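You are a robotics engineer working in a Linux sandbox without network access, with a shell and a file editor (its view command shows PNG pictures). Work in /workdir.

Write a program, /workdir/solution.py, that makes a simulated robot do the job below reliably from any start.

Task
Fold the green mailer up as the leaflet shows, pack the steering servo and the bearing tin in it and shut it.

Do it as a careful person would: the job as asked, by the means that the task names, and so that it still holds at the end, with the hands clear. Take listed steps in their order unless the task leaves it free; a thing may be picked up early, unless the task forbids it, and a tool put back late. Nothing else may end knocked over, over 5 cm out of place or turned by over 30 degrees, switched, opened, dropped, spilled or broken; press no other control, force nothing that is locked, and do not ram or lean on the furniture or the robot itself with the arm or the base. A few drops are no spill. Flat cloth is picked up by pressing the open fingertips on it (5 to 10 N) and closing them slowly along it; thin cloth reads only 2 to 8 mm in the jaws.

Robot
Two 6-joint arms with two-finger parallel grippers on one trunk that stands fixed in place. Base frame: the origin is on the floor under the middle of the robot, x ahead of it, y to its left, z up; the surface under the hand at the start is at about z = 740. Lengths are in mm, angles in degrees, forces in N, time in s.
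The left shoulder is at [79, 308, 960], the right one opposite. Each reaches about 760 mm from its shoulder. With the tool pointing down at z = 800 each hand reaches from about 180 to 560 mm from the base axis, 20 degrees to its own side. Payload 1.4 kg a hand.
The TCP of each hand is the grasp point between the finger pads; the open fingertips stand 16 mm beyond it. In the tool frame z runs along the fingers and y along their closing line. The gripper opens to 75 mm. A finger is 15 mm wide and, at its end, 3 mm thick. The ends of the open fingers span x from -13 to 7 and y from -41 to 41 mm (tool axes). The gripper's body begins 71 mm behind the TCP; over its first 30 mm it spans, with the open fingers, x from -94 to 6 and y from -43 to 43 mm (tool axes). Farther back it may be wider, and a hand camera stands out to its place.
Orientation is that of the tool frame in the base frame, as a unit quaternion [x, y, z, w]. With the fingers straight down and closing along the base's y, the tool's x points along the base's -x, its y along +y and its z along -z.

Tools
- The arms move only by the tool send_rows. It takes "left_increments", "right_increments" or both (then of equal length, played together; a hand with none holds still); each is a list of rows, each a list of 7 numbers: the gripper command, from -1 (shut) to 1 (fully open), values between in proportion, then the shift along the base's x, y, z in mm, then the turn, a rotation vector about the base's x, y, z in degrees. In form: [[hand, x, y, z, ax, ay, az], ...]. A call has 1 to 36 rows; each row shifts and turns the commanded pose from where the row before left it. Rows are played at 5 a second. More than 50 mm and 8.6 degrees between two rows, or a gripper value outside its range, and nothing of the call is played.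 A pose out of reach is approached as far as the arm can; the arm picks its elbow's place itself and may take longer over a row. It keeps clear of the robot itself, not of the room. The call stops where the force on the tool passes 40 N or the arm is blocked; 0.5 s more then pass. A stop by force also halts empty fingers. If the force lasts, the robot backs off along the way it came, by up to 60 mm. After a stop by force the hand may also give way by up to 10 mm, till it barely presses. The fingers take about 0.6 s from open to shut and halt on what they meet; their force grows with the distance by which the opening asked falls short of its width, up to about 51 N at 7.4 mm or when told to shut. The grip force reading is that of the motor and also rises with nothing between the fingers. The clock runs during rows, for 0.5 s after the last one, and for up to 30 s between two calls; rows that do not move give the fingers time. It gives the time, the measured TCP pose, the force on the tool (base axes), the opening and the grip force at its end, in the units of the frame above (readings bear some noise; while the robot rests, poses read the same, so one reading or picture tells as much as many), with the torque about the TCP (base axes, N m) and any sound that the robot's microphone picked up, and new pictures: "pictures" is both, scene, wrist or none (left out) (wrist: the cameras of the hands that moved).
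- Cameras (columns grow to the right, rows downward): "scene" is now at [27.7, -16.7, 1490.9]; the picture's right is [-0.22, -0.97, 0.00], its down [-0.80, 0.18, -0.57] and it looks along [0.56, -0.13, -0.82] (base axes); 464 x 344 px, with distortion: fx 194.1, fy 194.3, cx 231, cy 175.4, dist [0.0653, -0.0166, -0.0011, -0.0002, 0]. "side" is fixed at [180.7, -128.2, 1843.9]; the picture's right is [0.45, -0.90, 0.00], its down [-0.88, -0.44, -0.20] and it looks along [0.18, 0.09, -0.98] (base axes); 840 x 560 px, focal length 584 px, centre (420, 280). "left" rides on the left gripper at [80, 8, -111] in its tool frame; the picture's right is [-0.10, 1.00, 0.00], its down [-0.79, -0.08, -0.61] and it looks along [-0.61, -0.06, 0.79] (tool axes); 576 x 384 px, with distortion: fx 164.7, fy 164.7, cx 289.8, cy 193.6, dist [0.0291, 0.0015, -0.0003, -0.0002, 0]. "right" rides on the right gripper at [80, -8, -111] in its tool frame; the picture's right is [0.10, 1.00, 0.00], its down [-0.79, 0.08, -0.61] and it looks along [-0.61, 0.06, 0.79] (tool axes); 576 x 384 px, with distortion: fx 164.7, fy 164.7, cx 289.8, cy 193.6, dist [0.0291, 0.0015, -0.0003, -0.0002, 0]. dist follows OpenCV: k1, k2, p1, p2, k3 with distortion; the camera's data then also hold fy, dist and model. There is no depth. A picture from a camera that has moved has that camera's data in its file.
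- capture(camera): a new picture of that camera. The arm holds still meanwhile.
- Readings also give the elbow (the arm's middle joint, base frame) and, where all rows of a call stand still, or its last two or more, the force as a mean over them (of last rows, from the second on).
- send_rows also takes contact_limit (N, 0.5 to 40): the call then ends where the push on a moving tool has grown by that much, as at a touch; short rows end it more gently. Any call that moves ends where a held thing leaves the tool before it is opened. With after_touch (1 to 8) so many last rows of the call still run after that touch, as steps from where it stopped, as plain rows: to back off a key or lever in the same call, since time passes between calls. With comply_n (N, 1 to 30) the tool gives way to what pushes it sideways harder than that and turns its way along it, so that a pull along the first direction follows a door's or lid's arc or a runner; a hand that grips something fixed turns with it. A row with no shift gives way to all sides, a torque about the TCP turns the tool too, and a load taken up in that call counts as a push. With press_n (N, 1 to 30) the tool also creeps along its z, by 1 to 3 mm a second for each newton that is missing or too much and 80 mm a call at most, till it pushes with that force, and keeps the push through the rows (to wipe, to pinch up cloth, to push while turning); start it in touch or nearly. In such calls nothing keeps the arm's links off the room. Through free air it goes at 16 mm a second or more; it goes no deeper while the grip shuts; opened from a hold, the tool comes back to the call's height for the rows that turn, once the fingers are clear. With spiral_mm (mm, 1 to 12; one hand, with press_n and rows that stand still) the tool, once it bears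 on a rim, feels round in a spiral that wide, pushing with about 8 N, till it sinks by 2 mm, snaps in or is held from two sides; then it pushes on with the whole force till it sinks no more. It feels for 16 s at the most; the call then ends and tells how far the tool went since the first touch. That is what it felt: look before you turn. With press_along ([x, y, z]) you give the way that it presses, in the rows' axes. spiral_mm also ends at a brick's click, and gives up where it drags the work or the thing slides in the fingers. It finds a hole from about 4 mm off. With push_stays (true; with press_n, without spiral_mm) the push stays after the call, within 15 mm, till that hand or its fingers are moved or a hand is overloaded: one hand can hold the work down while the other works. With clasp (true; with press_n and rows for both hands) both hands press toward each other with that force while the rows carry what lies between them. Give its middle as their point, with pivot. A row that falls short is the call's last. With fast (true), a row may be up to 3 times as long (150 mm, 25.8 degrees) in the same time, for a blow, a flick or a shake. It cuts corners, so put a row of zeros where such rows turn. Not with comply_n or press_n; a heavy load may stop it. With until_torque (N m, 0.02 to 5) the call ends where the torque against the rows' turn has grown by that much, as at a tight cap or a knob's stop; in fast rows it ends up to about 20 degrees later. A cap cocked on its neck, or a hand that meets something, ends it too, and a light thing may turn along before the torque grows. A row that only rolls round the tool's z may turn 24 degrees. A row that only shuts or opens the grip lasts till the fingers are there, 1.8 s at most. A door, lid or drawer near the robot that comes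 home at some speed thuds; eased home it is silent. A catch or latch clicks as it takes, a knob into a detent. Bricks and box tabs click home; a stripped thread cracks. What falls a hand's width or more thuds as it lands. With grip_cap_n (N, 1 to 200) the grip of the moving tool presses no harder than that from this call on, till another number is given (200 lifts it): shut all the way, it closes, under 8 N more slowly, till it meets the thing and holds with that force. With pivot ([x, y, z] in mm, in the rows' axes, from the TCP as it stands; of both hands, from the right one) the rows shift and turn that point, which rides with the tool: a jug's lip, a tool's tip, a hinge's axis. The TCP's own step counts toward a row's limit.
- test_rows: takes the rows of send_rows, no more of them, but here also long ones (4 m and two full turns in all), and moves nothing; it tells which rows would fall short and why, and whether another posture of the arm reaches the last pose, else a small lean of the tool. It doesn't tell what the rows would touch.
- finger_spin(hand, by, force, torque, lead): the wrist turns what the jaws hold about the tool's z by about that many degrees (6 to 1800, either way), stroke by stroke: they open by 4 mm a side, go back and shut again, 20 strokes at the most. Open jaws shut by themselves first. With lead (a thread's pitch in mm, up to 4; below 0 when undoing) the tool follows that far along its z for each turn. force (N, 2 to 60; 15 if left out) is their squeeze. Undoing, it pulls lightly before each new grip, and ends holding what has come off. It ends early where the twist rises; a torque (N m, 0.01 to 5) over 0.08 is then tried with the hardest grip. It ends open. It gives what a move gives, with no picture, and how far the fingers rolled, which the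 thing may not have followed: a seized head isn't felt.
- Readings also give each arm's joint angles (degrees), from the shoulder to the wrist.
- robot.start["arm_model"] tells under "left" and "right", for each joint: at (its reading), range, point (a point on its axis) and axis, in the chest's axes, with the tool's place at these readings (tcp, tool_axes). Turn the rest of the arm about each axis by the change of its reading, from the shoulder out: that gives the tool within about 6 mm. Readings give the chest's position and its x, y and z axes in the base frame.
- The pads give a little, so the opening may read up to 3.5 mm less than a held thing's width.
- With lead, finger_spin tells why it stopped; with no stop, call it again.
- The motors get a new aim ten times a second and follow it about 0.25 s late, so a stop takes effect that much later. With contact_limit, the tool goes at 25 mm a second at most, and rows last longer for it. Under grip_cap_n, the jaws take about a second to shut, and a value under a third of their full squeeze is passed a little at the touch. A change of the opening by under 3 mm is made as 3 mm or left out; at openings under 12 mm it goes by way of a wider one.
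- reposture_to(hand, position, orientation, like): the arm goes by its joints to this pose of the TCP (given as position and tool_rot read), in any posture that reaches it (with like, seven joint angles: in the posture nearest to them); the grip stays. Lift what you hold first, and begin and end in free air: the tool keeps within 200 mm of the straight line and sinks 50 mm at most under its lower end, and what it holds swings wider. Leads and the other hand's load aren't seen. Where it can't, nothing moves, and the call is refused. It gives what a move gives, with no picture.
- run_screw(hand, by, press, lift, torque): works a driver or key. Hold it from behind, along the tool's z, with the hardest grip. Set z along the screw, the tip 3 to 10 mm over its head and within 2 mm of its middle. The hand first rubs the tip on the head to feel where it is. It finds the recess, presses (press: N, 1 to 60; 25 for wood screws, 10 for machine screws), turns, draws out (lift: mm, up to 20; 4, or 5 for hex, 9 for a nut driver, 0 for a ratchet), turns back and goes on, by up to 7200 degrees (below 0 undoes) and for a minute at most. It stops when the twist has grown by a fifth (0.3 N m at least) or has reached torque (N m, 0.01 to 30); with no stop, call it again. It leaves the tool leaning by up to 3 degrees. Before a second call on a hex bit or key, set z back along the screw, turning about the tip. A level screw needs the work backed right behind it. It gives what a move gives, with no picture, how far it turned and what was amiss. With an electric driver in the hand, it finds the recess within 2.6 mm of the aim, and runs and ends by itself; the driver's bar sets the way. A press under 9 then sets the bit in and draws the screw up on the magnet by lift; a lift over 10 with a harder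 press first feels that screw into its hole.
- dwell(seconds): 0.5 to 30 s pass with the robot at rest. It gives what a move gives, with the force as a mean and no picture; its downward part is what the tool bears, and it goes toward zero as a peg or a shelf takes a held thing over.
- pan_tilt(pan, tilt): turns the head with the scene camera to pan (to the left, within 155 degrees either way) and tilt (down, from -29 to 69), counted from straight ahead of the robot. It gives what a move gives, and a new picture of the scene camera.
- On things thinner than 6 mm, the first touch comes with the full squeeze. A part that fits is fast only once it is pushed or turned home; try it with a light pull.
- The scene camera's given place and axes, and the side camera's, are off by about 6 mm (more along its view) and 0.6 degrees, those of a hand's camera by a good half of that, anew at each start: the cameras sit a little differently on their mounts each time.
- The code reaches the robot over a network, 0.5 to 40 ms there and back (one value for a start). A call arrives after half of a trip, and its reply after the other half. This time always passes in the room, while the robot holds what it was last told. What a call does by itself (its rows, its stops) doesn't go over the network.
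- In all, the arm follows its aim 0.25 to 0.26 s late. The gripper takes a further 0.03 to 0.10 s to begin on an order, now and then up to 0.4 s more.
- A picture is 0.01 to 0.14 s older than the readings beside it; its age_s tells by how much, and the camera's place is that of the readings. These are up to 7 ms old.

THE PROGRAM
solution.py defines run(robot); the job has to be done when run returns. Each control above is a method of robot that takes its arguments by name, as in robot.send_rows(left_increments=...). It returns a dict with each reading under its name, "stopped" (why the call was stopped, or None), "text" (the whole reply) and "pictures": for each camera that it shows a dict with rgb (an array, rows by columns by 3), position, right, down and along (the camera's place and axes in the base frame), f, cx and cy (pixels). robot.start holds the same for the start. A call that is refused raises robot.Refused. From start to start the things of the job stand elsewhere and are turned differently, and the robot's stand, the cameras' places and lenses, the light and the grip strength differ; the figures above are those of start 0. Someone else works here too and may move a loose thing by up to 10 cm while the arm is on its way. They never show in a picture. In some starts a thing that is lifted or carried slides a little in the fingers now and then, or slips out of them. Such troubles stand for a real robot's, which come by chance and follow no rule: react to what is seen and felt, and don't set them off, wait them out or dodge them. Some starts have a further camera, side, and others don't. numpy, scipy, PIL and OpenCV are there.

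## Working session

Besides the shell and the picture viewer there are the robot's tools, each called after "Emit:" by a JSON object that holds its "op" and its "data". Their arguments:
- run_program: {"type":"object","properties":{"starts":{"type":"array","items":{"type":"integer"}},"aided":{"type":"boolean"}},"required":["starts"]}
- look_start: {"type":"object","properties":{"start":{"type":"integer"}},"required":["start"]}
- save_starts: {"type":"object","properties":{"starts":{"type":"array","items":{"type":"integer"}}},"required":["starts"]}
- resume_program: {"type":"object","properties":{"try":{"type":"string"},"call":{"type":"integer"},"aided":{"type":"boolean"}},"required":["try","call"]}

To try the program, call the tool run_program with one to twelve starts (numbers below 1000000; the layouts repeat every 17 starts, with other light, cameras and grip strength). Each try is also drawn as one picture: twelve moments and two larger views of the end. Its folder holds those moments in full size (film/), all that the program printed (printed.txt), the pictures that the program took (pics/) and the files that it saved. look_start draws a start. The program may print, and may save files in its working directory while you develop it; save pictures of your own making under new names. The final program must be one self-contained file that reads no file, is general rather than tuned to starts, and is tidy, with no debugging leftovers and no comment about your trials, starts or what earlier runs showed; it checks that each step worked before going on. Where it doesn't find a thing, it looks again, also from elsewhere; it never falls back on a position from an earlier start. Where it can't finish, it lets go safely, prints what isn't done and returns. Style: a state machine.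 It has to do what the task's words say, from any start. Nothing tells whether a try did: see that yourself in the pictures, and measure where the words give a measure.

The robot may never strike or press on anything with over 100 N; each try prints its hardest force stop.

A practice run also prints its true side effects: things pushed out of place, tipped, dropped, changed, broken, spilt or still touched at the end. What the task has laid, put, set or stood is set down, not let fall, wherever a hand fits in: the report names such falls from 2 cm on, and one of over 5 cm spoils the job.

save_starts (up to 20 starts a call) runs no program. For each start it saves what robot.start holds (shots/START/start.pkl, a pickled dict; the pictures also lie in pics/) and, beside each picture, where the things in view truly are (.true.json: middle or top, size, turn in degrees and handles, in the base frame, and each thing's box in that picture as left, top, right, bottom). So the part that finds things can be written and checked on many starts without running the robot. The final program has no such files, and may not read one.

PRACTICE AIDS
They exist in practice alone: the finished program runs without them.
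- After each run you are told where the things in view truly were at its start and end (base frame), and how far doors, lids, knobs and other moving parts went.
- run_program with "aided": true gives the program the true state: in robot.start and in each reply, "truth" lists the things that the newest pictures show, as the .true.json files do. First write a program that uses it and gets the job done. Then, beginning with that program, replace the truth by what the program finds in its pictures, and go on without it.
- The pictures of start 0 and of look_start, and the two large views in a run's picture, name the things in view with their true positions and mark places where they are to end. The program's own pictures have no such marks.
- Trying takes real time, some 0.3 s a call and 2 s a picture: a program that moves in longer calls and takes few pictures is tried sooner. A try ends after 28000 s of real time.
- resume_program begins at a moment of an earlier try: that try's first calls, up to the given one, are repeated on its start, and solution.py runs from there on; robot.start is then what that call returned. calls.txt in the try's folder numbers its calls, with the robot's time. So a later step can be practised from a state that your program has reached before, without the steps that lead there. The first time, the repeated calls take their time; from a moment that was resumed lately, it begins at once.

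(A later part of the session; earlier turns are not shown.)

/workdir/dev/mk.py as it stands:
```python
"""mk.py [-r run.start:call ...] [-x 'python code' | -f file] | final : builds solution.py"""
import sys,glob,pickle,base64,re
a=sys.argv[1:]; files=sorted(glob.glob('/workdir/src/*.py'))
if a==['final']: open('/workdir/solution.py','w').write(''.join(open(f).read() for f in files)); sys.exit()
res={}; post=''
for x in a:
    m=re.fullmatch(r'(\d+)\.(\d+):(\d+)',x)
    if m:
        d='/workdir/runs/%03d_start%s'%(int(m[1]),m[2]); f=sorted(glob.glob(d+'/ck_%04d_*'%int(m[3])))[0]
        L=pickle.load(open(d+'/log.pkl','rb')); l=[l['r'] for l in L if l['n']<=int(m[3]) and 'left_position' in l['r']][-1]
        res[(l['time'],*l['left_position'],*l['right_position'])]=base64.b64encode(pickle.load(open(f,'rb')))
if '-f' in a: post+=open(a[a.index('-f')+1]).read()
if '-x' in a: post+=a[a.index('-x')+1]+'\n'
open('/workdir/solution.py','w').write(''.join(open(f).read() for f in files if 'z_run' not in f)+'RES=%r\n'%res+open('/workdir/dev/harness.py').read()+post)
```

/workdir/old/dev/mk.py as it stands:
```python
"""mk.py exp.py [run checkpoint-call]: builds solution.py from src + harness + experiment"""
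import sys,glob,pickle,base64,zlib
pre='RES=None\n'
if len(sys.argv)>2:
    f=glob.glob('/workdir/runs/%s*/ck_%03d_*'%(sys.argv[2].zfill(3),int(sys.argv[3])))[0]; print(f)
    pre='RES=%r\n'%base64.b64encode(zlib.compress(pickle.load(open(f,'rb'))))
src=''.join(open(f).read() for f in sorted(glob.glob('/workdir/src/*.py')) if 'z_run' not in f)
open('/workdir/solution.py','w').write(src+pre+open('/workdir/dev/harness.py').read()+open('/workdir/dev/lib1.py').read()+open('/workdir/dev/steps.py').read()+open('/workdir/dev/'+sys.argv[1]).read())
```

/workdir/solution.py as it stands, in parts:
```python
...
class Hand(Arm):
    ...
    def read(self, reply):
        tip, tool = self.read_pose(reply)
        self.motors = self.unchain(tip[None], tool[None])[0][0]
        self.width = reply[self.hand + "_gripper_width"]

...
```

```bash
cd /workdir && cat src/i_lid.py src/j_pack.py
```

```text
# ------------------------------------------------------------------ steps: the lid

LID_BACK = -30  # how far the lid is bent back for it to stay upright
TUCK_FOLD = 122  # how far the tuck flap is bent while the lid comes down


def cradle(mailer, flap, x, y, tool, gap):
    """A waypoint with one finger on the outer face of a flap of the lid and the other gap behind the lid."""
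    normal, lid = mailer.normal(flap), mailer.normal("lid")
    across = toward(tool[:, 1], -lid)
    pad = mailer.point(flap, x, y) - normal * pad_reach(tool, across, normal)
    opening = min(60, ((pad - mailer.point("lid", 0, 113)) @ lid + gap + 6 * abs(tool[:, 0] @ lid)) / -(across @ lid))
    return Way(pad + across * opening / 2, tool, opening, rows=1)


class Closing(Folding):
    """The wings, the tuck flap and the lid."""

    def hold_front(self, hand):
        """Holds the box down by its front wall."""
        self.grip_front(hand, -53 * hand.side, 20, self.lean(hand, 27, 0, 90), opening=25)
        self.go(hand, Way(push=-5 * EZ), Way(rows=1))

    def fold_wing(self, hand):
        """Pinches a wing against the lid."""
        m, holder, out = self.mailer, self.other(hand), self.outward(hand)
        wing, tool = "wing" + hand.mark, self.lean(hand, 58, 0, 90)

        def way(angle, effort=1):
            folded = m.copy(**{wing: angle})
            force = effort * np.interp(angle, [0, 15, 30, 110, 130], [0, 4, 2, 3, 0]) * folded.normal(wing)
            gap = np.interp(angle, [0, 85, 110, 130], [45, 20, 10, 0])
            return cradle(folded, wing, -115 * hand.side, 174, tool, gap)._replace(push=force)

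        if self.packed:
            self.hold_front(holder)
        else:
            self.press(holder, m.to_world([0, -8, CARD]), self.lean(holder, 30, 10, 90), 15)
        start = min(m.angles[wing], 60) if m.angles[wing] > 20 else 0
        first = way(start - 14, 0)
        self.approach(hand, first.tip + 70 * out + vec(-40, 0, 20), tool, first.opening)
        self.go(hand, Way(first.tip + 50 * out), Way(first.tip, rows=4), Way(rows=1))
        for stretch in ((start - 8, start + 40, 13), (start + 46, 106, 11), (111, 161, 10)):
            self.go(hand, *map(way, np.linspace(*stretch)), Way(rows=2))
        self.rig.wait(18)
        m.angles[wing] = 91
        self.go(hand, *[way(a, 0) for a in range(147, 74, -12)], Way(way(75).tip + 70 * out + 10 * EZ))
        if self.packed:
            self.release_front(holder)
        else:
            self.go(holder, Way(push=RELAXED, rows=3), Way(m.to_world([0, -33, 80])))

    def beside_lid(self, hand, angle):
        """Tool axes for reaching in from the side to the lid's end, rolled by that angle with the lid."""
        return turn(self.mailer.axes[:, 0], angle) @ self.lean(hand, 53, 0, 90)

    def crack_tuck(self):
        """Takes the tuck flap by its faces and twists it forward."""
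        m, hand, holder = self.mailer, self.right, self.left

        def way(angle, effort=1):
            bent = m.copy(lid=m.angles["lid"] + effort * np.interp(angle, [0, 15, 40, 80], [0, 2, -2, -8]), tuck=angle)
            tool = self.beside_lid(hand, bent.angles["back"] - 90 + bent.angles["lid"] + angle)
            push = np.interp(angle, [0, 15, 80], [0, 1.5, 3]) * m.axes[:, 1] - np.interp(angle, [0, 8], [0, 3]) * EZ
            return Way(bent.point("tuck", 48, 250, CARD / 2), tool, push=effort * push, rows=1)

        self.hold_front(holder)
        first = way(m.angles["tuck"], 0)
        self.approach(hand, first.tip + 80 * self.outward(hand) + vec(-40, 0, 35), first.tool, 40)
        self.go(hand, Way(first.tip - 40 * first.tool[:, 2]), Way(first.tip, rows=4),
                Way(opening=0, rows=2), Way(rows=3))
        if not 1 < hand.width < 9:
            raise Trouble("the tuck flap isn't in the jaws")
        twisting = map(way, np.arange(m.angles["tuck"] + 4, 79, 4))
        self.go(hand, *[step for step in twisting if hand.reaches([step])], Way(rows=2))
        self.rig.wait(6)
        last, m.angles["tuck"] = way(42, 0), 38
        self.go(hand, *[way(a, 0) for a in (64, 57, 49)], last,
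                Way(opening=25, rows=2), Way(last.tip - 55 * last.tool[:, 2]))
        self.release_front(holder)

    def open_lid(self):
        """Pushes a lid that has sprung half open back by the tuck flap's edge, so that it can be shut anew."""
        m, hand, holder = self.mailer, self.right, self.left
        start, tool = m.angles["lid"], self.lean(hand, 40, 0, 90)

        def way(lid, force, gap=0):
            edge = m.copy(lid=lid).point("tuck", 0, 270.5, CARD / 2)
            return Way(edge + 24 * tool[:, 2] - (6 + gap) * m.axes[:, 1], tool, push=force * m.axes[:, 1], rows=1)

        self.press(holder, m.to_world([-87 * holder.side, -42, 62]), self.lean(holder, 45, 0, 0), 10)
        first = way(start, 0, 18)
        self.approach(hand, first.tip - 70 * tool[:, 2], tool, 0)
        self.go(hand, Way(first.tip, rows=4), way(start, 0)._replace(rows=3))
        self.go(hand, *[way(a, 2) for a in np.linspace(start - 2, LID_BACK, 24)], Way(rows=2))
        self.rig.wait(12)
        m.angles["lid"] = 0
        self.go(hand, *[way(a, 0) for a in np.linspace(LID_BACK + 4, 16, 10)],
                Way(way(16, 0, 12).tip - 70 * tool[:, 2]))
        self.lift_off(holder, 40)

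    def shut(self):
        """One hand bends the tuck flap in, the other takes it over and lowers the lid, the first presses it home."""
        self.fork_tuck(self.right)
        self.pinch_tuck(self.left)
        self.lower_lid(self.left)
        self.press_lid(self.right, self.left)

    def fork_tuck(self, hand):
        """Bends the tuck flap down with one finger on its face and the other before its edge."""
        m, lag = self.mailer, 59  # the fingers stand at that angle to the flap
        lid, start, x = m.angles["lid"], m.angles["tuck"], -42 * hand.side

        def way(angle, lower, force, slack):
            bent = m.copy(lid=lid + lower, tuck=angle)
            tool = self.beside_lid(hand, m.angles["back"] - 90 + lid + lower + angle - lag)
            flap = bent.placements()["tuck"][0]
            opening = 23 * np.sin(np.radians(lag)) + 3 * np.cos(np.radians(lag)) + slack
            pad = bent.point("tuck", x, 247.5) - flap[:, 2] * 6 * abs(tool[:, 0] @ flap[:, 2])
            push = force * unit(np.interp(angle, [80, 115], [0.15, 0.3]) * m.axes[:, 1] - EZ)
            return Way(pad + toward(tool[:, 1], flap[:, 1]) * opening / 2, tool, opening, push, rows=1)

        def bending(angle, extra):
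            force = np.interp(angle - start, [0, 10, 30, 45], [1, 2.7, 4.1, 4.8])
            return way(angle, np.interp(angle - start, [0, 8, 60], [2, 6, 5]), force + extra, 1.5)

        def touched(angles):
            return m.copy(lid=angles[0], tuck=angles[1]).point("tuck", x, 247.5)

        def felt(angle):
            """The angles of the lid and the flap, going by where the fingers are."""
            aimed = [lid + 5, angle]
            spot = touched(aimed) + hand.miss()
            return least_squares(lambda angles: touched(angles) - spot, aimed).x

        first = way(start, 0, 0, 9)
        up = toward(unit(np.cross(m.axes[:, 0], first.tool[:, 1])), EZ)
        self.approach(hand, first.tip + 35 * up + 90 * self.outward(hand), first.tool, first.opening)
        self.confirm(hand)
        self.go(hand, Way(first.tip + 35 * up), Way(first.tip + 8 * up, rows=4), Way(rows=1))
        self.rig.settle([hand], 2.5)
        extra = 0
        for angles in [*np.array_split(np.linspace(start, 104, 18), 6), [104], [104]]:
            self.go(hand, *[bending(angle, extra) for angle in angles], Way(rows=2))
            state = felt(angles[-1])
            extra = np.clip(extra + 0.05 * (lid + 5 + angles[-1] - state.sum()), -1, 2.5)
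            if state[1] > 96:
                break
        m.angles["lid"], m.angles["tuck"] = state
        if not 88 < m.angles["tuck"] < 122:
            raise Trouble("the tuck flap hasn't followed the fingers")

    def on_tuck(self, hand, lid, tuck, gap, push):
        """A waypoint with one finger on the tuck flap and the other gap behind the lid."""
        bent, tool = self.mailer.copy(lid=lid, tuck=tuck), self.beside_lid(hand, 0.87 * lid - 22)
        return cradle(bent, "tuck", -37 * hand.side, 253, tool, gap)._replace(push=push)

    def pinch_tuck(self, hand):
        """Takes the bent flap over from the other hand, and folds it on till it and the lid are between the fingers."""
        m, helper, out = self.mailer, self.other(hand), self.outward(hand)
        lid, start = m.angles["lid"], m.angles["tuck"]

        def way(angle):
            down = unit(np.interp(angle, [112, TUCK_FOLD], [0.28, 0]) * m.axes[:, 1] - EZ)
            push = np.interp(angle, [90, 110, TUCK_FOLD], [4.8, 5.3, 4.8]) * down
            return self.on_tuck(hand, lid, angle, np.interp(angle, [100, 112, TUCK_FOLD], [16, 10, 0]), push)

        first = way(start)
        up = toward(unit(np.cross(m.axes[:, 0], first.tool[:, 1])), EZ)
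        self.approach(hand, first.tip + 70 * out + 45 * up, first.tool, first.opening)
        self.go(hand, Way(first.tip + 35 * up), Way(first.tip + 16 * up, rows=3), Way(rows=1))
        self.rig.settle([hand], 2.5)
        self.go(hand, Way(first.tip, rows=4), Way(push=0.5 * first.push, rows=2), Way(rows=1))
        (tip, tool), normal = helper.aimed(), m.normal("tuck")
        self.rig.move({hand: [Way(push=first.push, rows=3)],
                       helper: [Way(push=RELAXED, rows=3), Way(tip - 24 * normal, rows=3),
                                Way(tip - 45 * normal - 110 * out, turn(m.axes[:, 0], -30) @ tool)]})
        for angles in np.array_split(np.linspace(min(start + 3, TUCK_FOLD), TUCK_FOLD, 10), 2):
            self.go(hand, *map(way, angles), Way(rows=2))
        if hand.width > hand.opening + 7 or hand.miss()[2] < -18:
            raise Trouble("the tuck flap isn't pinched by its face")
        m.angles["tuck"] = TUCK_FOLD

    def lower_lid(self, hand):
        """Carries the pinched flap and lid down till the flap is in the box."""
        m = self.mailer

        def way(lid):
            cracking = np.interp(lid, [3, 15, 25], [0, 1, 0]) * m.copy(lid=lid).normal("lid")
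            return self.on_tuck(hand, lid, TUCK_FOLD, 0, cracking - np.interp(lid, [18, 35, 55], [5.3, 3, 2]) * EZ)

        for angles in (np.linspace(m.angles["lid"] + 3, 30, 8), np.linspace(34, 54, 6), np.linspace(57, 68, 4)):
            self.go(hand, *map(way, angles), Way(rows=2))
            m.angles["lid"] = angles[-1]
            if norm(hand.miss()) > 24:
                raise Trouble("the lid doesn't come down freely")
        for _ in range(3):
            if hand.miss()[2] > -0.5:
                self.go(hand, Way(push=hand.push - load(1.5 * EZ), rows=2), Way(rows=2))

    def press_lid(self, hand, carrier=None):
        """Presses the lid down flat; a hand that carries it lets go once it is held."""
        m, tool, start = self.mailer, self.lean(hand, 50, 0, 90), self.mailer.angles["lid"]

        def way(angle, effort):
            return self.behind("lid", angle, "lid", -35 * hand.side, 180, tool, effort)

        first = way(start - 8, 0)
        self.go(hand, Way(first.tip + 60 * self.outward(hand) + 50 * EZ, tool, 0), Way(first.tip, rows=4),
                way(start - 4, 1), way(start, 2), Way(rows=1))
        if not -16 < hand.miss()[2] < 10:
            raise Trouble("the lid isn't felt where it should be")
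        if carrier:
            (tip, axes), out = carrier.aimed(), self.outward(carrier)
            self.go(carrier, Way(opening=carrier.opening + 12, push=RELAXED, rows=3),
                    Way(tip + 45 * out - 10 * axes[:, 2], opening=carrier.opening + 16, rows=5),
                    Way(tip + 110 * out - 10 * axes[:, 2] + 20 * EZ, turn(m.axes[:, 0], -15) @ axes))
        self.go(hand, *[way(a, 2) for a in np.linspace(start + 2, 90, 8)], Way(push=-10 * EZ), Way(rows=2))
        self.rig.wait(15)
        m.angles.update(lid=90, tuck=90)
        self.lift_off(hand, 60)


# ------------------------------------------------------------------ steps: the things

GRIP_HEIGHT = 7.5  # of the fingertips over what a thing lies on
ASIDE = 435  # how far to the side a thing is well clear of the turning blank


class Packing(Closing):
    """Finding the things, putting them out of the way, and putting them in the box."""

    def seek(self, thing):
        """Looks over the table with the scene camera, then with each hand's."""
        self.park(*self.hands)
        if thing.spot(self.rig.survey(), vec(450, 0), 600, 4):
            return
        for hand in self.hands:
            for x, y in ((380, 400), (450, 260), (300, 230)):
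                lookout = hand.eased(vec(x, y * hand.side, TABLE + 200), posture(hand.side, 10, 0, 30), 0)
                self.go(hand, lookout, Way(rows=2), pace=40)
                if thing.spot(self.rig.look(hand), vec(x + 100, (y - 100) * hand.side), 250, 3):
                    return
            self.park(hand)
        raise Trouble(f"the {thing.name} isn't in sight")

    def grasp_on(self, hand, thing, heading):
        """A waypoint for taking the thing, across its width if the arm can, with the fingers sloping toward heading."""

        def cost(angle):
            askew = abs(wrap(2 * angle)) / 2
            return min(askew, 115 - askew) * (not thing.round) - heading @ turn(EZ, thing.yaw + angle) @ EX

        for way in [turn(EZ, thing.yaw + angle) @ EX for angle in sorted(range(0, 360, 15), key=cost)]:
            grasp = Way(thing.place + way + GRIP_HEIGHT * EZ, frame(0.7 * way - EZ, -way), 70)
            above = grasp._replace(tip=grasp.tip + 80 * EZ)
            if hand.reaches([grasp, above], 8) and (above.tip + above.tool @ CAMERA)[0] > STAND + 60:
                return grasp
        raise Trouble(f"the {thing.name} is out of reach")

    def pick(self, thing):
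        """Looks at the thing from just above till it lies as aimed at, and takes it. Gives the hand."""
        hand = self.left if thing.place[1] > self.mailer.origin[1] else self.right
        apart = thing.place - self.mailer.origin
        to_mailer = -np.interp(norm(apart), [200, 350], [1.5, 0]) * apart / max(norm(apart), 1)
        grasp = self.grasp_on(hand, thing, EX + to_mailer)
        self.approach(hand, grasp.tip + 90 * EZ, grasp.tool, grasp.opening)
        for _ in range(5):
            self.go(hand, Way(grasp.tip + 42 * EZ, grasp.tool), Way(rows=1))
            self.rig.settle([hand])
            view, aimed = self.rig.look(hand), grasp
            if not (thing.spot(view, thing.place, 130, 2) and thing.spot(view, thing.place, 10, 1)):
                raise Trouble(f"the {thing.name} isn't where it was seen")
            grasp = self.grasp_on(hand, thing, aimed.tool[:, 2])
            if norm(grasp.tip - aimed.tip) < 6 and norm(to_rotvec(grasp.tool @ aimed.tool.T)) < 16:
                break
        else:
            raise Trouble(f"the {thing.name} doesn't lie still")
        self.go(hand, Way(grasp.tip + 24 * EZ, grasp.tool, rows=3), Way(grasp.tip, rows=4), Way(rows=1))
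        self.held = hand, thing, grasp
        self.carry(Way(opening=0, rows=2), Way(rows=5), grip_cap_n=20)
        return hand

    def carry(self, *ways, **options):
        """Moves the hand that holds a thing and checks that it still does."""
        hand, thing, _ = self.held
        self.go(hand, *ways, **options)
        if not thing.narrowest < hand.width < 62:
            self.held, thing.place = None, None
            raise Trouble(f"the {thing.name} isn't in the jaws")

    def set_down(self, tip):
        """Lowers the held thing onto what lies under it, lets go and rises."""
        hand, thing, _ = self.held
        self.carry(Way(tip - EZ, rows=4), Way(rows=1))
        self.held, thing.place = None, vec(*tip[:2], TABLE)
        thing.yaw = np.degrees(np.arctan2(*hand.aimed()[1][1::-1, 0]))
        self.go(hand, Way(opening=hand.width + 10, rows=1), Way(rows=3))
        self.go(hand, Way(tip + 30 * EZ), Way(tip + 75 * EZ), grip_cap_n=FULL_GRIP)

    def clear(self, thing):
        """Carries a thing, just over the table, to a free place at the side."""
        hand = self.pick(thing)
        grid, room = self.table.grid, self.table.room
        cramped, in_the_way = np.maximum(0, 70 - room), np.maximum(0, ASIDE - hand.side * grid[..., 1])
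        far = norm(grid - vec(405, ASIDE * hand.side, TABLE), axis=2)
        awkward = np.maximum(0, abs(grid[..., 0] - 430) - 35)
        cost = 5 * cramped + 8 * in_the_way + 0.3 * far + 3 * awkward
        spot = grid[np.unravel_index(cost.argmin(), cost.shape)] + GRIP_HEIGHT * EZ
        self.carry(Way(hand.aimed()[0] + 12 * EZ, rows=3),
                   Way(spot + 12 * EZ, posture(hand.side, 0, 35, 0)), Way(rows=1))
        self.set_down(spot)

    def in_box(self, thing):
        if len(self.locked) < 2 or thing.place is None:
            return False
        return (abs(self.mailer.to_own(thing.place)[:2]) < (80, 52)).all()

    def note_packed(self, scene):
        """Counts a thing as packed once the scene camera shows it in the box."""
        for thing in self.things:
            if thing not in self.packed and self.in_box(thing):
                thing.spot(scene, self.mailer.origin, 75, 2, 0.2)
                if self.in_box(thing):
                    self.packed[thing] = self.mailer.to_own(thing.place)[0]

    def pack(self, thing):
        """Carries a thing over the side wall, ahead of the lid's wing, and sets it down in a free half of the box."""
        m, hand = self.mailer, self.pick(thing)
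        s, taken = -hand.side, list(self.packed.values())
        x, steep = 27 * (-np.sign(taken[0]) if taken else s), self.lean(hand, 0, 21, 0)
        beside, over, within, spot = m.to_world([(190 * s, -45, 98), (x, -45, 98), (x, -10, 78),
                                                 (x, 3, CARD + GRIP_HEIGHT)])
        tip, _ = hand.aimed()
        rise = 14 if s * m.to_own(tip)[0] > 190 else 86
        self.carry(Way(tip + rise * EZ, rows=4),
                   Way(vec(beside[0] + 25, beside[1], tip[2] + rise), self.lean(hand, 0, 35, 0)))
        self.carry(Way(beside, steep), Way(rows=1))
        self.confirm(hand)
        self.carry(Way(over), Way(rows=1), Way(within, self.lean(hand, -7 * np.sign(x * s), 35, 0)),
                   Way(spot + 18 * EZ), Way(rows=1), pace=15)
        self.rig.settle([hand], 2.5)
        self.set_down(spot)
        self.go(hand, Way(over, steep), Way(beside))

    def put_back(self):
        """Sets a held thing down where it was taken from."""
        hand, _, grasp = self.held
        tip, _ = hand.aimed()
        self.carry(Way(vec(*tip[:2], TABLE + 92)), Way(vec(*grasp.tip[:2], TABLE + 92)),
                   Way(grasp.tip + 20 * EZ, grasp.tool))
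        self.set_down(grasp.tip)
```

```bash
cd /workdir && python3 dev/mk.py && python3 -c "import ast;ast.parse(open('solution.py').read())"
```

```text
(no output)
```

Emit:
{"op": "run_program", "data": {"starts": [3002,3008,4001,4002,4003,4004,4005,4006], "aided": true}}

```text
start 3002: the program ran to its end; ended at 1141 s after 525 calls; force stops 0; side effects: none; picture: runs/107_start3002/film.png
truly, at the start (base frame, mm): green mailer middle [473.0, -131.0, 741.0], turned -64.0 degrees; steering servo middle [536.0, 174.0, 750.0], turned -95.0 degrees; green mailer inside top [477.0, -129.0, 743.0], turned -64.0 degrees; bearing tin middle [562.0, -459.0, 748.0], turned -107.0 degrees; green mailer right front ear middle [449.0, -267.0, 741.0], turned to -0.0 degrees (shut 90.0, open 0.0)
truly, at the end (base frame, mm): green mailer middle [391.0, 10.0, 741.0], turned -101.0 degrees; steering servo middle [405.0, 40.0, 753.0], turned -8.0 degrees; green mailer inside top [395.0, 9.0, 743.0], turned -101.0 degrees; bearing tin middle [387.0, -18.0, 751.0], turned -120.0 degrees; green mailer left front ear middle [378.0, 102.0, 770.0], turned to 89.5 degrees (shut 90.0, open 0.0); green mailer left wall top middle [408.0, 96.0, 801.0], turned to 84.2 degrees (shut 90.0, open 0.0); green mailer right wall top middle [374.0, -76.0, 801.0], turned to 82.5 degrees (shut 90.0, open 0.0); green mailer left outer wall middle [409.0, 99.0, 771.0], turned to 89.6 degrees (shut 90.0, open 0.0); green mailer left inner wall middle [408.0, 92.0, 772.0], turned to 95.1 degrees (shut 90.0, open 0.0); green mailer right outer wall middle [373.0, -79.0, 771.0], turned to 89.6 degrees (shut 90.0, open 0.0); green mailer left lid wing middle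 [407.0, 86.0, 777.0], turned to 95.2 degrees (shut 90.0, open 0.0); green mailer right front ear middle [344.0, -70.0, 770.0], turned to 89.5 degrees (shut 90.0, open 0.0); green mailer right inner wall middle [375.0, -72.0, 772.0], turned to 96.8 degrees (shut 90.0, open 0.0); green mailer right back ear middle [403.0, -82.0, 769.0], turned to 89.5 degrees (shut 90.0, open 0.0); green mailer right lid wing middle [377.0, -67.0, 777.0], turned to 93.9 degrees (shut 90.0, open 0.0); green mailer left back ear middle [438.0, 90.0, 769.0], turned to 89.5 degrees (shut 90.0, open 0.0)
truly, parts that move: green mailer right front ear turns from 90 (shut) to 0 (open) degrees: -0 at the start, -13.7 to 141.1 on the way, 89.5 at the end; green mailer front wall turns from 90 (shut) to 0 (open) degrees: 0 at the start, 0 to 141.4 on the way, 89.2 at the end; green mailer right wall top turns from 90 (shut) to 0 (open) degrees: 0 at the start, 0 to 91.1 on the way, 82.5 at the end; green mailer right inner wall turns from 90 (shut) to 0 (open) degrees: 0 at the start, 0 to 111.9 on the way, 96.8 at the end; green mailer right outer wall turns from 90 (shut) to 0 (open) degrees: -0 at the start, -0 to 90.4 on the way, 89.6 at the end; green mailer left front ear turns from 90 (shut) to 0 (open) degrees: -0 at the start, -13.7 to 144.3 on the way, 89.5 at the end; green mailer left outer wall turns from 90 (shut) to 0 (open) degrees: -0 at the start, -0.4 to 90.4 on the way, 89.6 at the end; green mailer left wall top turns from 90 (shut) to 0 (open) degrees: 0 at the start, -1 to 99.3 on the way, 84.2 at the end
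525 END done

start 3008: the program ran to its end; ended at 1160 s after 522 calls; force stops 0; side effects: none; picture: runs/107_start3008/film.png
truly, at the start (base frame, mm): green mailer middle [246.0, -22.0, 741.0], turned -122.0 degrees; steering servo middle [349.0, 315.0, 750.0], turned -114.0 degrees; green mailer inside top [249.0, -24.0, 743.0], turned -122.0 degrees; bearing tin middle [337.0, -327.0, 748.0], turned -58.0 degrees; green mailer left outer wall middle [310.0, 80.0, 741.0], turned to -0.0 degrees (shut 90.0, open 0.0); green mailer left wall top middle [328.0, 108.0, 741.0], turned to 0.0 degrees (shut 90.0, open 0.0); green mailer left inner wall middle [345.0, 135.0, 741.0], turned to 0.0 degrees (shut 90.0, open 0.0); green mailer left front ear middle [236.0, 116.0, 741.0], turned to -0.0 degrees (shut 90.0, open 0.0); green mailer left back ear middle [375.0, 28.0, 741.0], turned to 0.0 degrees (shut 90.0, open 0.0); green mailer front wall middle [176.0, 23.0, 741.0], turned to 0.0 degrees (shut 90.0, open 0.0); green mailer back wall middle [317.0, -66.0, 741.0], turned to -0.0 degrees (shut 90.0, open 0.0); green mailer right back ear middle [256.0, -160.0, 741.0], turned to 0.0 degrees (shut 90.0, open 0.0); green mailer right lid wing middle [332.0, -196.0, 741.0], turned to 0.0 degrees (shut 90.0, open 0.0); green mailer left lid wing middle [440.0, -25.0, 741.0], turned to 0.0 degrees (shut 90.0, open 0.0); green mailer lid middle [386.0, -110.0, 741.0], turned to -0.0 degrees (shut 90.0, open 0.0); green mailer right outer wall middle [182.0, -124.0, 741.0], turned to -0.0 degrees (shut 90.0, open 0.0)
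truly, at the end (base frame, mm): green mailer middle [388.0, 12.0, 741.0], turned -100.0 degrees; green mailer inside top [392.0, 11.0, 743.0], turned -100.0 degrees; bearing tin middle [388.0, -18.0, 751.0], turned -117.0 degrees; green mailer left front ear middle [374.0, 103.0, 770.0], turned to 89.5 degrees (shut 90.0, open 0.0); green mailer left wall top middle [404.0, 98.0, 801.0], turned to 85.1 degrees (shut 90.0, open 0.0); green mailer right wall top middle [372.0, -75.0, 801.0], turned to 79.9 degrees (shut 90.0, open 0.0); green mailer left outer wall middle [404.0, 101.0, 771.0], turned to 89.5 degrees (shut 90.0, open 0.0); orange phase lead middle [604.0, -459.0, 750.0]; blue phase lead middle [604.0, 417.0, 750.0]; green mailer left inner wall middle [403.0, 94.0, 772.0], turned to 94.2 degrees (shut 90.0, open 0.0); green mailer right outer wall middle [372.0, -78.0, 771.0], turned to 89.6 degrees (shut 90.0, open 0.0); green mailer left lid wing middle [403.0, 89.0, 777.0], turned to 93.2 degrees (shut 90.0, open 0.0); yellow phase lead middle [603.0, 507.0, 750.0]; green mailer right inner wall middle [373.0, -71.0, 773.0], turned to 99.3 degrees (shut 90.0, open 0.0); green mailer right lid wing middle [375.0, -66.0, 777.0], turned to 92.7 degrees (shut 90.0, open 0.0); green mailer right back ear middle [401.0, -80.0, 769.0], turned to 89.5 degrees (shut 90.0, open 0.0)
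truly, parts that move: green mailer left outer wall turns from 90 (shut) to 0 (open) degrees: -0 at the start, -0 to 90.4 on the way, 89.5 at the end; green mailer left wall top turns from 90 (shut) to 0 (open) degrees: 0 at the start, -0.1 to 99.3 on the way, 85.1 at the end; green mailer left inner wall turns from 90 (shut) to 0 (open) degrees: 0 at the start, -0.1 to 110.6 on the way, 94.2 at the end; green mailer left front ear turns from 90 (shut) to 0 (open) degrees: -0 at the start, -14.4 to 144.3 on the way, 89.5 at the end; green mailer left back ear turns from 90 (shut) to 0 (open) degrees: 0 at the start, -0.7 to 140.1 on the way, 89.5 at the end; green mailer front wall turns from 90 (shut) to 0 (open) degrees: 0 at the start, 0 to 141.8 on the way, 89.2 at the end; green mailer back wall turns from 90 (shut) to 0 (open) degrees: -0 at the start, -0 to 91.3 on the way, 91.2 at the end; green mailer right back ear turns from 90 (shut) to 0 (open) degrees: 0 at the start, -10.4 to 139.4 on the way, 89.5 at the end
522 END done

start 4001: the program ran to its end; ended at 1242 s after 584 calls; force stops 0; side effects: none; picture: runs/107_start4001/film.png
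truly, at the start (base frame, mm): green mailer middle [451.0, -69.0, 741.0], turned -84.0 degrees; steering servo middle [493.0, 266.0, 750.0], turned -95.0 degrees; green mailer inside top [455.0, -68.0, 743.0], turned -84.0 degrees; bearing tin middle [521.0, -368.0, 748.0], turned -95.0 degrees; green mailer right inner wall middle [471.0, -253.0, 741.0], turned to 0.0 degrees (shut 90.0, open 0.0); green mailer right front ear middle [381.0, -188.0, 741.0], turned to -0.0 degrees (shut 90.0, open 0.0); green mailer right wall top middle [468.0, -221.0, 741.0], turned to 0.0 degrees (shut 90.0, open 0.0); green mailer left inner wall middle [432.0, 116.0, 741.0], turned to 0.0 degrees (shut 90.0, open 0.0); green mailer right outer wall middle [464.0, -189.0, 741.0], turned to -0.0 degrees (shut 90.0, open 0.0)
truly, at the end (base frame, mm): green mailer middle [389.0, 0.0, 741.0], turned -95.0 degrees; steering servo middle [396.0, 30.0, 753.0], turned -2.0 degrees; green mailer inside top [393.0, -1.0, 743.0], turned -95.0 degrees; bearing tin middle [386.0, -29.0, 751.0], turned -132.0 degrees; green mailer right wall top middle [381.0, -88.0, 801.0], turned to 80.2 degrees (shut 90.0, open 0.0); green mailer right front ear middle [351.0, -85.0, 770.0], turned to 89.5 degrees (shut 90.0, open 0.0); green mailer left wall top middle [397.0, 87.0, 801.0], turned to 86.2 degrees (shut 90.0, open 0.0); green mailer right outer wall middle [381.0, -91.0, 771.0], turned to 89.6 degrees (shut 90.0, open 0.0); green mailer left front ear middle [367.0, 90.0, 770.0], turned to 89.5 degrees (shut 90.0, open 0.0); green mailer right inner wall middle [382.0, -84.0, 773.0], turned to 99.0 degrees (shut 90.0, open 0.0); green mailer right lid wing middle [383.0, -78.0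, 777.0], turned to 93.5 degrees (shut 90.0, open 0.0); green mailer left outer wall middle [398.0, 90.0, 771.0], turned to 89.5 degrees (shut 90.0, open 0.0); green mailer right back ear middle [411.0, -90.0, 769.0], turned to 89.5 degrees (shut 90.0, open 0.0); green mailer left inner wall middle [397.0, 83.0, 772.0], turned to 93.1 degrees (shut 90.0, open 0.0); green mailer left lid wing middle [397.0, 77.0, 777.0], turned to 94.2 degrees (shut 90.0, open 0.0)
truly, parts that move: green mailer right inner wall turns from 90 (shut) to 0 (open) degrees: 0 at the start, 0 to 112 on the way, 99 at the end; green mailer right front ear turns from 90 (shut) to 0 (open) degrees: -0 at the start, -17.9 to 142.1 on the way, 89.5 at the end; green mailer right wall top turns from 90 (shut) to 0 (open) degrees: 0 at the start, 0 to 88 on the way, 80.2 at the end; green mailer left inner wall turns from 90 (shut) to 0 (open) degrees: 0 at the start, -0.5 to 109.7 on the way, 93.1 at the end; green mailer right outer wall turns from 90 (shut) to 0 (open) degrees: -0 at the start, -0 to 90.4 on the way, 89.6 at the end; green mailer front wall turns from 90 (shut) to 0 (open) degrees: 0 at the start, 0 to 142.8 on the way, 89.2 at the end; green mailer left front ear turns from 90 (shut) to 0 (open) degrees: -0 at the start, -17.9 to 145.9 on the way, 89.5 at the end; green mailer left outer wall turns from 90 (shut) to 0 (open) degrees: -0 at the start, -2.2 to 90.4 on the way, 89.5 at the end
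584 END done

start 4002: the program ran to its end; ended at 1159 s after 519 calls; force stops 0; side effects: none; picture: runs/107_start4002/film.png
truly, at the start (base frame, mm): green mailer middle [460.0, 140.0, 741.0], turned -36.0 degrees; steering servo middle [474.0, 420.0, 750.0], turned -112.0 degrees; green mailer inside top [463.0, 143.0, 743.0], turned -36.0 degrees; bearing tin middle [490.0, -228.0, 748.0], turned -78.0 degrees; green mailer front wall middle [412.0, 72.0, 741.0], turned to 0.0 degrees (shut 90.0, open 0.0); green mailer right front ear middle [503.0, 8.0, 741.0], turned to -0.0 degrees (shut 90.0, open 0.0); green mailer left front ear middle [322.0, 138.0, 741.0], turned to -0.0 degrees (shut 90.0, open 0.0); green mailer right outer wall middle [558.0, 69.0, 741.0], turned to -0.0 degrees (shut 90.0, open 0.0); green mailer left outer wall middle [362.0, 210.0, 741.0], turned to -0.0 degrees (shut 90.0, open 0.0); green mailer right wall top middle [585.0, 50.0, 741.0], turned to 0.0 degrees (shut 90.0, open 0.0); green mailer left wall top middle [336.0, 229.0, 741.0], turned to 0.0 degrees (shut 90.0, open 0.0); green mailer right inner wall middle [611.0, 31.0, 741.0], turned to 0.0 degrees (shut 90.0, open 0.0); green mailer left inner wall middle [309.0, 248.0, 741.0], turned to 0.0 degrees (shut 90.0, open 0.0); green mailer back wall middle [509.0, 208.0, 741.0], turned to -0.0 degrees (shut 90.0, open 0.0); green mailer right back ear middle [598.0, 142.0, 741.0], turned to 0.0 degrees (shut 90.0, open 0.0); green mailer left back ear middle [418.0, 271.0, 741.0], turned to 0.0 degrees (shut 90.0, open 0.0)
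truly, at the end (base frame, mm): green mailer middle [375.0, 17.0, 741.0], turned -103.0 degrees; steering servo middle [391.0, 45.0, 753.0], turned 170.0 degrees; green mailer inside top [379.0, 16.0, 743.0], turned -103.0 degrees; bearing tin middle [372.0, -10.0, 751.0], turned -93.0 degrees; green mailer left front ear middle [364.0, 109.0, 770.0], turned to 89.5 degrees (shut 90.0, open 0.0); green mailer left wall top middle [394.0, 102.0, 801.0], turned to 84.1 degrees (shut 90.0, open 0.0); green mailer left outer wall middle [395.0, 106.0, 771.0], turned to 89.6 degrees (shut 90.0, open 0.0); green mailer left inner wall middle [393.0, 99.0, 772.0], turned to 95.2 degrees (shut 90.0, open 0.0); green mailer left lid wing middle [393.0, 93.0, 777.0], turned to 93.8 degrees (shut 90.0, open 0.0); green mailer right wall top middle [356.0, -69.0, 801.0], turned to 79.8 degrees (shut 90.0, open 0.0); green mailer left back ear middle [423.0, 96.0, 769.0], turned to 89.5 degrees (shut 90.0, open 0.0); green mailer right outer wall middle [355.0, -72.0, 771.0], turned to 89.6 degrees (shut 90.0, open 0.0); green mailer right front ear middle [326.0, -62.0, 770.0], turned to 89.5 degrees (shut 90.0, open 0.0); green mailer right inner wall middle [357.0, -65.0, 773.0], turned to 99.4 degrees (shut 90.0, open 0.0); green mailer right back ear middle [385.0, -75.0, 769.0], turned to 89.5 degrees (shut 90.0, open 0.0); green mailer right lid wing middle [359.0, -60.0, 777.0], turned to 92.2 degrees (shut 90.0, open 0.0)
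truly, parts that move: green mailer front wall turns from 90 (shut) to 0 (open) degrees: 0 at the start, 0 to 142.8 on the way, 89.3 at the end; green mailer right front ear turns from 90 (shut) to 0 (open) degrees: -0 at the start, -18 to 145.4 on the way, 89.5 at the end; green mailer left front ear turns from 90 (shut) to 0 (open) degrees: -0 at the start, -18 to 146.3 on the way, 89.5 at the end; green mailer right outer wall turns from 90 (shut) to 0 (open) degrees: -0 at the start, -0 to 90.4 on the way, 89.6 at the end; green mailer left outer wall turns from 90 (shut) to 0 (open) degrees: -0 at the start, -0.3 to 90.4 on the way, 89.6 at the end; green mailer right wall top turns from 90 (shut) to 0 (open) degrees: 0 at the start, 0 to 83.2 on the way, 79.8 at the end; green mailer left wall top turns from 90 (shut) to 0 (open) degrees: 0 at the start, 0 to 99 on the way, 84.1 at the end; green mailer right inner wall turns from 90 (shut) to 0 (open) degrees: 0 at the start, 0 to 113.1 on the way, 99.4 at the end
519 END done

start 4003: the program ran to its end; ended at 1223 s after 561 calls; force stops 0; side effects: none; picture: runs/107_start4003/film.png
truly, at the start (base frame, mm): green mailer middle [407.0, -181.0, 741.0], turned -108.0 degrees; steering servo middle [484.0, 186.0, 750.0], turned -83.0 degrees; green mailer inside top [410.0, -183.0, 743.0], turned -108.0 degrees; bearing tin middle [458.0, -413.0, 748.0], turned -96.0 degrees; green mailer left front ear middle [362.0, -51.0, 741.0], turned to -0.0 degrees (shut 90.0, open 0.0); green mailer left wall top middle [453.0, -35.0, 741.0], turned to 0.0 degrees (shut 90.0, open 0.0); green mailer left inner wall middle [463.0, -4.0, 741.0], turned to 0.0 degrees (shut 90.0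, open 0.0); green mailer front wall middle [327.0, -156.0, 741.0], turned to 0.0 degrees (shut 90.0, open 0.0); green mailer left outer wall middle [443.0, -66.0, 741.0], turned to -0.0 degrees (shut 90.0, open 0.0); green mailer right inner wall middle [351.0, -358.0, 741.0], turned to 0.0 degrees (shut 90.0, open 0.0); green mailer right wall top middle [360.0, -328.0, 741.0], turned to 0.0 degrees (shut 90.0, open 0.0); green mailer right front ear middle [295.0, -263.0, 741.0], turned to -0.0 degrees (shut 90.0, open 0.0); green mailer right outer wall middle [370.0, -296.0, 741.0], turned to -0.0 degrees (shut 90.0, open 0.0); green mailer left back ear middle [518.0, -100.0, 741.0], turned to 0.0 degrees (shut 90.0, open 0.0); green mailer right back ear middle [451.0, -312.0, 741.0], turned to 0.0 degrees (shut 90.0, open 0.0); green mailer back wall middle [486.0, -206.0, 741.0], turned to -0.0 degrees (shut 90.0, open 0.0)
truly, at the end (base frame, mm): green mailer middle [390.0, -3.0, 741.0], turned -100.0 degrees; steering servo middle [400.0, 27.0, 753.0], turned -2.0 degrees; green mailer inside top [394.0, -4.0, 743.0], turned -100.0 degrees; bearing tin middle [390.0, -30.0, 751.0], turned -108.0 degrees; green mailer right wall top middle [375.0, -89.0, 801.0], turned to 78.3 degrees (shut 90.0, open 0.0); green mailer left front ear middle [375.0, 89.0, 770.0], turned to 89.5 degrees (shut 90.0, open 0.0); green mailer left wall top middle [406.0, 83.0, 801.0], turned to 81.2 degrees (shut 90.0, open 0.0); green mailer right front ear middle [345.0, -84.0, 770.0], turned to 89.5 degrees (shut 90.0, open 0.0); green mailer right outer wall middle [374.0, -92.0, 771.0], turned to 89.6 degrees (shut 90.0, open 0.0); green mailer right inner wall middle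 [376.0, -86.0, 773.0], turned to 100.8 degrees (shut 90.0, open 0.0); green mailer right lid wing middle [377.0, -80.0, 777.0], turned to 94.3 degrees (shut 90.0, open 0.0); green mailer left outer wall middle [406.0, 87.0, 771.0], turned to 89.6 degrees (shut 90.0, open 0.0); green mailer right back ear middle [404.0, -94.0, 769.0], turned to 89.5 degrees (shut 90.0, open 0.0); green mailer left inner wall middle [405.0, 80.0, 773.0], turned to 98.0 degrees (shut 90.0, open 0.0); green mailer left lid wing middle [405.0, 74.0, 777.0], turned to 94.4 degrees (shut 90.0, open 0.0)
truly, parts that move: green mailer left front ear turns from 90 (shut) to 0 (open) degrees: -0 at the start, -12.7 to 145 on the way, 89.5 at the end; green mailer left wall top turns from 90 (shut) to 0 (open) degrees: 0 at the start, -0.1 to 98.3 on the way, 81.2 at the end; green mailer left inner wall turns from 90 (shut) to 0 (open) degrees: 0 at the start, -0.1 to 107.2 on the way, 98 at the end; green mailer front wall turns from 90 (shut) to 0 (open) degrees: 0 at the start, 0 to 140.9 on the way, 89.2 at the end; green mailer left outer wall turns from 90 (shut) to 0 (open) degrees: -0 at the start, -0 to 90.4 on the way, 89.6 at the end; green mailer right inner wall turns from 90 (shut) to 0 (open) degrees: 0 at the start, -0.5 to 112.5 on the way, 100.8 at the end; green mailer right wall top turns from 90 (shut) to 0 (open) degrees: 0 at the start, -5.4 to 80.7 on the way, 78.3 at the end; green mailer right front ear turns from 90 (shut) to 0 (open) degrees: -0 at the start, -12.7 to 146.7 on the way, 89.5 at the end
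561 END done

start 4004: the program ran to its end; ended at 1251 s after 570 calls; force stops 0; side effects: none; picture: runs/107_start4004/film.png
truly, at the start (base frame, mm): green mailer middle [479.0, 57.0, 741.0], turned -84.0 degrees; steering servo middle [495.0, 321.0, 750.0], turned -89.0 degrees; green mailer inside top [483.0, 58.0, 743.0], turned -84.0 degrees; bearing tin middle [527.0, -296.0, 748.0], turned -124.0 degrees; green mailer left inner wall middle [459.0, 242.0, 741.0], turned to 0.0 degrees (shut 90.0, open 0.0); green mailer left wall top middle [462.0, 210.0, 741.0], turned to 0.0 degrees (shut 90.0, open 0.0); green mailer left front ear middle [385.0, 159.0, 741.0], turned to -0.0 degrees (shut 90.0, open 0.0)
truly, at the end (base frame, mm): green mailer middle [391.0, 23.0, 741.0], turned -102.0 degrees; steering servo middle [401.0, 53.0, 753.0], turned -7.0 degrees; green mailer inside top [395.0, 22.0, 743.0], turned -102.0 degrees; bearing tin middle [387.0, -6.0, 751.0], turned -137.0 degrees; green mailer left front ear middle [379.0, 115.0, 770.0], turned to 89.5 degrees (shut 90.0, open 0.0); green mailer left wall top middle [409.0, 109.0, 801.0], turned to 85.4 degrees (shut 90.0, open 0.0); green mailer left outer wall middle [410.0, 112.0, 771.0], turned to 89.5 degrees (shut 90.0, open 0.0); green mailer left inner wall middle [408.0, 105.0, 772.0], turned to 93.9 degrees (shut 90.0, open 0.0); green mailer right wall top middle [372.0, -63.0, 801.0], turned to 80.4 degrees (shut 90.0, open 0.0); green mailer left lid wing middle [408.0, 99.0, 777.0], turned to 94.2 degrees (shut 90.0, open 0.0); green mailer right outer wall middle [371.0, -66.0, 771.0], turned to 89.6 degrees (shut 90.0, open 0.0); green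 mailer right front ear middle [342.0, -56.0, 770.0], turned to 89.5 degrees (shut 90.0, open 0.0); green mailer left back ear middle [438.0, 102.0, 769.0], turned to 89.5 degrees (shut 90.0, open 0.0); green mailer right inner wall middle [373.0, -59.0, 773.0], turned to 98.8 degrees (shut 90.0, open 0.0); green mailer right back ear middle [401.0, -69.0, 769.0], turned to 89.5 degrees (shut 90.0, open 0.0); green mailer right lid wing middle [375.0, -54.0, 777.0], turned to 91.5 degrees (shut 90.0, open 0.0)
truly, parts that move: green mailer left inner wall turns from 90 (shut) to 0 (open) degrees: 0 at the start, -0.8 to 108 on the way, 93.9 at the end; green mailer left wall top turns from 90 (shut) to 0 (open) degrees: 0 at the start, -4.9 to 99.3 on the way, 85.4 at the end; green mailer left front ear turns from 90 (shut) to 0 (open) degrees: -0 at the start, -18 to 146.6 on the way, 89.5 at the end; green mailer left outer wall turns from 90 (shut) to 0 (open) degrees: -0 at the start, -1.6 to 90.4 on the way, 89.5 at the end; green mailer front wall turns from 90 (shut) to 0 (open) degrees: 0 at the start, 0 to 142.8 on the way, 89.2 at the end; green mailer left back ear turns from 90 (shut) to 0 (open) degrees: 0 at the start, -11.3 to 140.5 on the way, 89.5 at the end; green mailer back wall turns from 90 (shut) to 0 (open) degrees: -0 at the start, -0.1 to 91.3 on the way, 91.2 at the end; green mailer right front ear turns from 90 (shut) to 0 (open) degrees: -0 at the start, -18 to 144.5 on the way, 89.5 at the end
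570 END done

start 4005: the program ran to its end; ended at 1150 s after 522 calls; force stops 0; side effects: none; picture: runs/107_start4005/film.png
truly, at the start (base frame, mm): green mailer middle [473.0, -131.0, 741.0], turned -64.0 degrees; steering servo middle [536.0, 174.0, 750.0], turned -95.0 degrees; green mailer inside top [477.0, -129.0, 743.0], turned -64.0 degrees; bearing tin middle [562.0, -459.0, 748.0], turned -107.0 degrees; green mailer right front ear middle [449.0, -267.0, 741.0], turned to -0.0 degrees (shut 90.0, open 0.0); green mailer left inner wall middle [391.0, 36.0, 741.0], turned to 0.0 degrees (shut 90.0, open 0.0); green mailer right inner wall middle [555.0, -297.0, 741.0], turned to 0.0 degrees (shut 90.0, open 0.0)
truly, at the end (base frame, mm): green mailer middle [391.0, 11.0, 741.0], turned -103.0 degrees; steering servo middle [403.0, 40.0, 753.0], turned -7.0 degrees; green mailer inside top [395.0, 10.0, 743.0], turned -103.0 degrees; bearing tin middle [385.0, -18.0, 751.0], turned -120.0 degrees; green mailer left front ear middle [381.0, 103.0, 770.0], turned to 89.5 degrees (shut 90.0, open 0.0); green mailer left wall top middle [411.0, 97.0, 801.0], turned to 83.6 degrees (shut 90.0, open 0.0); green mailer left outer wall middle [411.0, 100.0, 771.0], turned to 89.6 degrees (shut 90.0, open 0.0); green mailer right wall top middle [372.0, -74.0, 801.0], turned to 80.6 degrees (shut 90.0, open 0.0); green mailer left inner wall middle [410.0, 93.0, 772.0], turned to 95.7 degrees (shut 90.0, open 0.0); green mailer left lid wing middle [409.0, 87.0, 777.0], turned to 93.8 degrees (shut 90.0, open 0.0); green mailer right outer wall middle [371.0, -78.0, 771.0], turned to 89.6 degrees (shut 90.0, open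 0.0); green mailer right front ear middle [342.0, -67.0, 770.0], turned to 89.5 degrees (shut 90.0, open 0.0); green mailer right inner wall middle [373.0, -71.0, 773.0], turned to 98.6 degrees (shut 90.0, open 0.0); green mailer right back ear middle [401.0, -81.0, 769.0], turned to 89.5 degrees (shut 90.0, open 0.0); green mailer right lid wing middle [375.0, -65.0, 777.0], turned to 93.1 degrees (shut 90.0, open 0.0); green mailer left back ear middle [440.0, 90.0, 769.0], turned to 89.5 degrees (shut 90.0, open 0.0)
truly, parts that move: green mailer right front ear turns from 90 (shut) to 0 (open) degrees: -0 at the start, -14 to 139.9 on the way, 89.5 at the end; green mailer left inner wall turns from 90 (shut) to 0 (open) degrees: 0 at the start, -1.7 to 110.4 on the way, 95.7 at the end; green mailer right inner wall turns from 90 (shut) to 0 (open) degrees: 0 at the start, 0 to 110.9 on the way, 98.6 at the end; green mailer front wall turns from 90 (shut) to 0 (open) degrees: 0 at the start, 0 to 141.6 on the way, 89.2 at the end; green mailer right wall top turns from 90 (shut) to 0 (open) degrees: 0 at the start, -0.1 to 89.7 on the way, 80.6 at the end; green mailer right outer wall turns from 90 (shut) to 0 (open) degrees: -0 at the start, -0 to 90.4 on the way, 89.6 at the end; green mailer left front ear turns from 90 (shut) to 0 (open) degrees: -0 at the start, -14 to 144.1 on the way, 89.5 at the end; green mailer left outer wall turns from 90 (shut) to 0 (open) degrees: -0 at the start, -3.3 to 90.4 on the way, 89.6 at the end
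522 END done

start 4006: the program ran to its end; ended at 1354 s after 636 calls; force stops 0; side effects: none; picture: runs/107_start4006/film.png
truly, at the start (base frame, mm): green mailer middle [440.0, 125.0, 741.0], turned -70.0 degrees; steering servo middle [480.0, 342.0, 750.0], turned -82.0 degrees; green mailer inside top [443.0, 126.0, 743.0], turned -70.0 degrees; bearing tin middle [436.0, -275.0, 748.0], turned -84.0 degrees; green mailer left inner wall middle [377.0, 300.0, 741.0], turned to 0.0 degrees (shut 90.0, open 0.0); green mailer left wall top middle [388.0, 269.0, 741.0], turned to 0.0 degrees (shut 90.0, open 0.0); green mailer left outer wall middle [399.0, 238.0, 741.0], turned to -0.0 degrees (shut 90.0, open 0.0); green mailer left front ear middle [325.0, 202.0, 741.0], turned to -0.0 degrees (shut 90.0, open 0.0); green mailer left back ear middle [479.0, 257.0, 741.0], turned to 0.0 degrees (shut 90.0, open 0.0)
truly, at the end (base frame, mm): green mailer middle [395.0, 9.0, 741.0], turned -98.0 degrees; steering servo middle [402.0, 36.0, 753.0], turned -5.0 degrees; green mailer inside top [399.0, 9.0, 743.0], turned -98.0 degrees; bearing tin middle [390.0, -21.0, 751.0], turned -94.0 degrees; green mailer left front ear middle [377.0, 100.0, 770.0], turned to 89.5 degrees (shut 90.0, open 0.0); green mailer left wall top middle [407.0, 96.0, 801.0], turned to 82.8 degrees (shut 90.0, open 0.0); green mailer right wall top middle [382.0, -78.0, 801.0], turned to 80.4 degrees (shut 90.0, open 0.0); green mailer left outer wall middle [408.0, 99.0, 771.0], turned to 89.6 degrees (shut 90.0, open 0.0); green mailer right front ear middle [352.0, -73.0, 770.0], turned to 89.5 degrees (shut 90.0, open 0.0); green mailer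 left inner wall middle [407.0, 92.0, 772.0], turned to 96.4 degrees (shut 90.0, open 0.0); green mailer right outer wall middle [382.0, -81.0, 771.0], turned to 89.6 degrees (shut 90.0, open 0.0); green mailer left lid wing middle [407.0, 85.0, 777.0], turned to 96.1 degrees (shut 90.0, open 0.0); green mailer right inner wall middle [383.0, -74.0, 773.0], turned to 98.8 degrees (shut 90.0, open 0.0); green mailer right lid wing middle [384.0, -70.0, 777.0], turned to 90.5 degrees (shut 90.0, open 0.0); green mailer right back ear middle [412.0, -82.0, 769.0], turned to 89.5 degrees (shut 90.0, open 0.0); green mailer left back ear middle [437.0, 92.0, 769.0], turned to 89.5 degrees (shut 90.0, open 0.0)
truly, parts that move: green mailer left inner wall turns from 90 (shut) to 0 (open) degrees: 0 at the start, -0.5 to 108.1 on the way, 96.4 at the end; green mailer left wall top turns from 90 (shut) to 0 (open) degrees: 0 at the start, -6.6 to 98.5 on the way, 82.8 at the end; green mailer left outer wall turns from 90 (shut) to 0 (open) degrees: -0 at the start, -0.2 to 90.4 on the way, 89.6 at the end; green mailer left front ear turns from 90 (shut) to 0 (open) degrees: -0 at the start, -18.6 to 146.9 on the way, 89.5 at the end; green mailer left back ear turns from 90 (shut) to 0 (open) degrees: 0 at the start, -1 to 137.8 on the way, 89.5 at the end; green mailer left lid wing turns from 90 (shut) to 0 (open) degrees: 0 at the start, 0 to 160.6 on the way, 96.1 at the end; green mailer front wall turns from 90 (shut) to 0 (open) degrees: 0 at the start, 0 to 143 on the way, 89.2 at the end; green mailer back wall turns from 90 (shut) to 0 (open) degrees: -0 at the start, -0 to 91.3 on the way, 91.2 at the end
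636 END done
```

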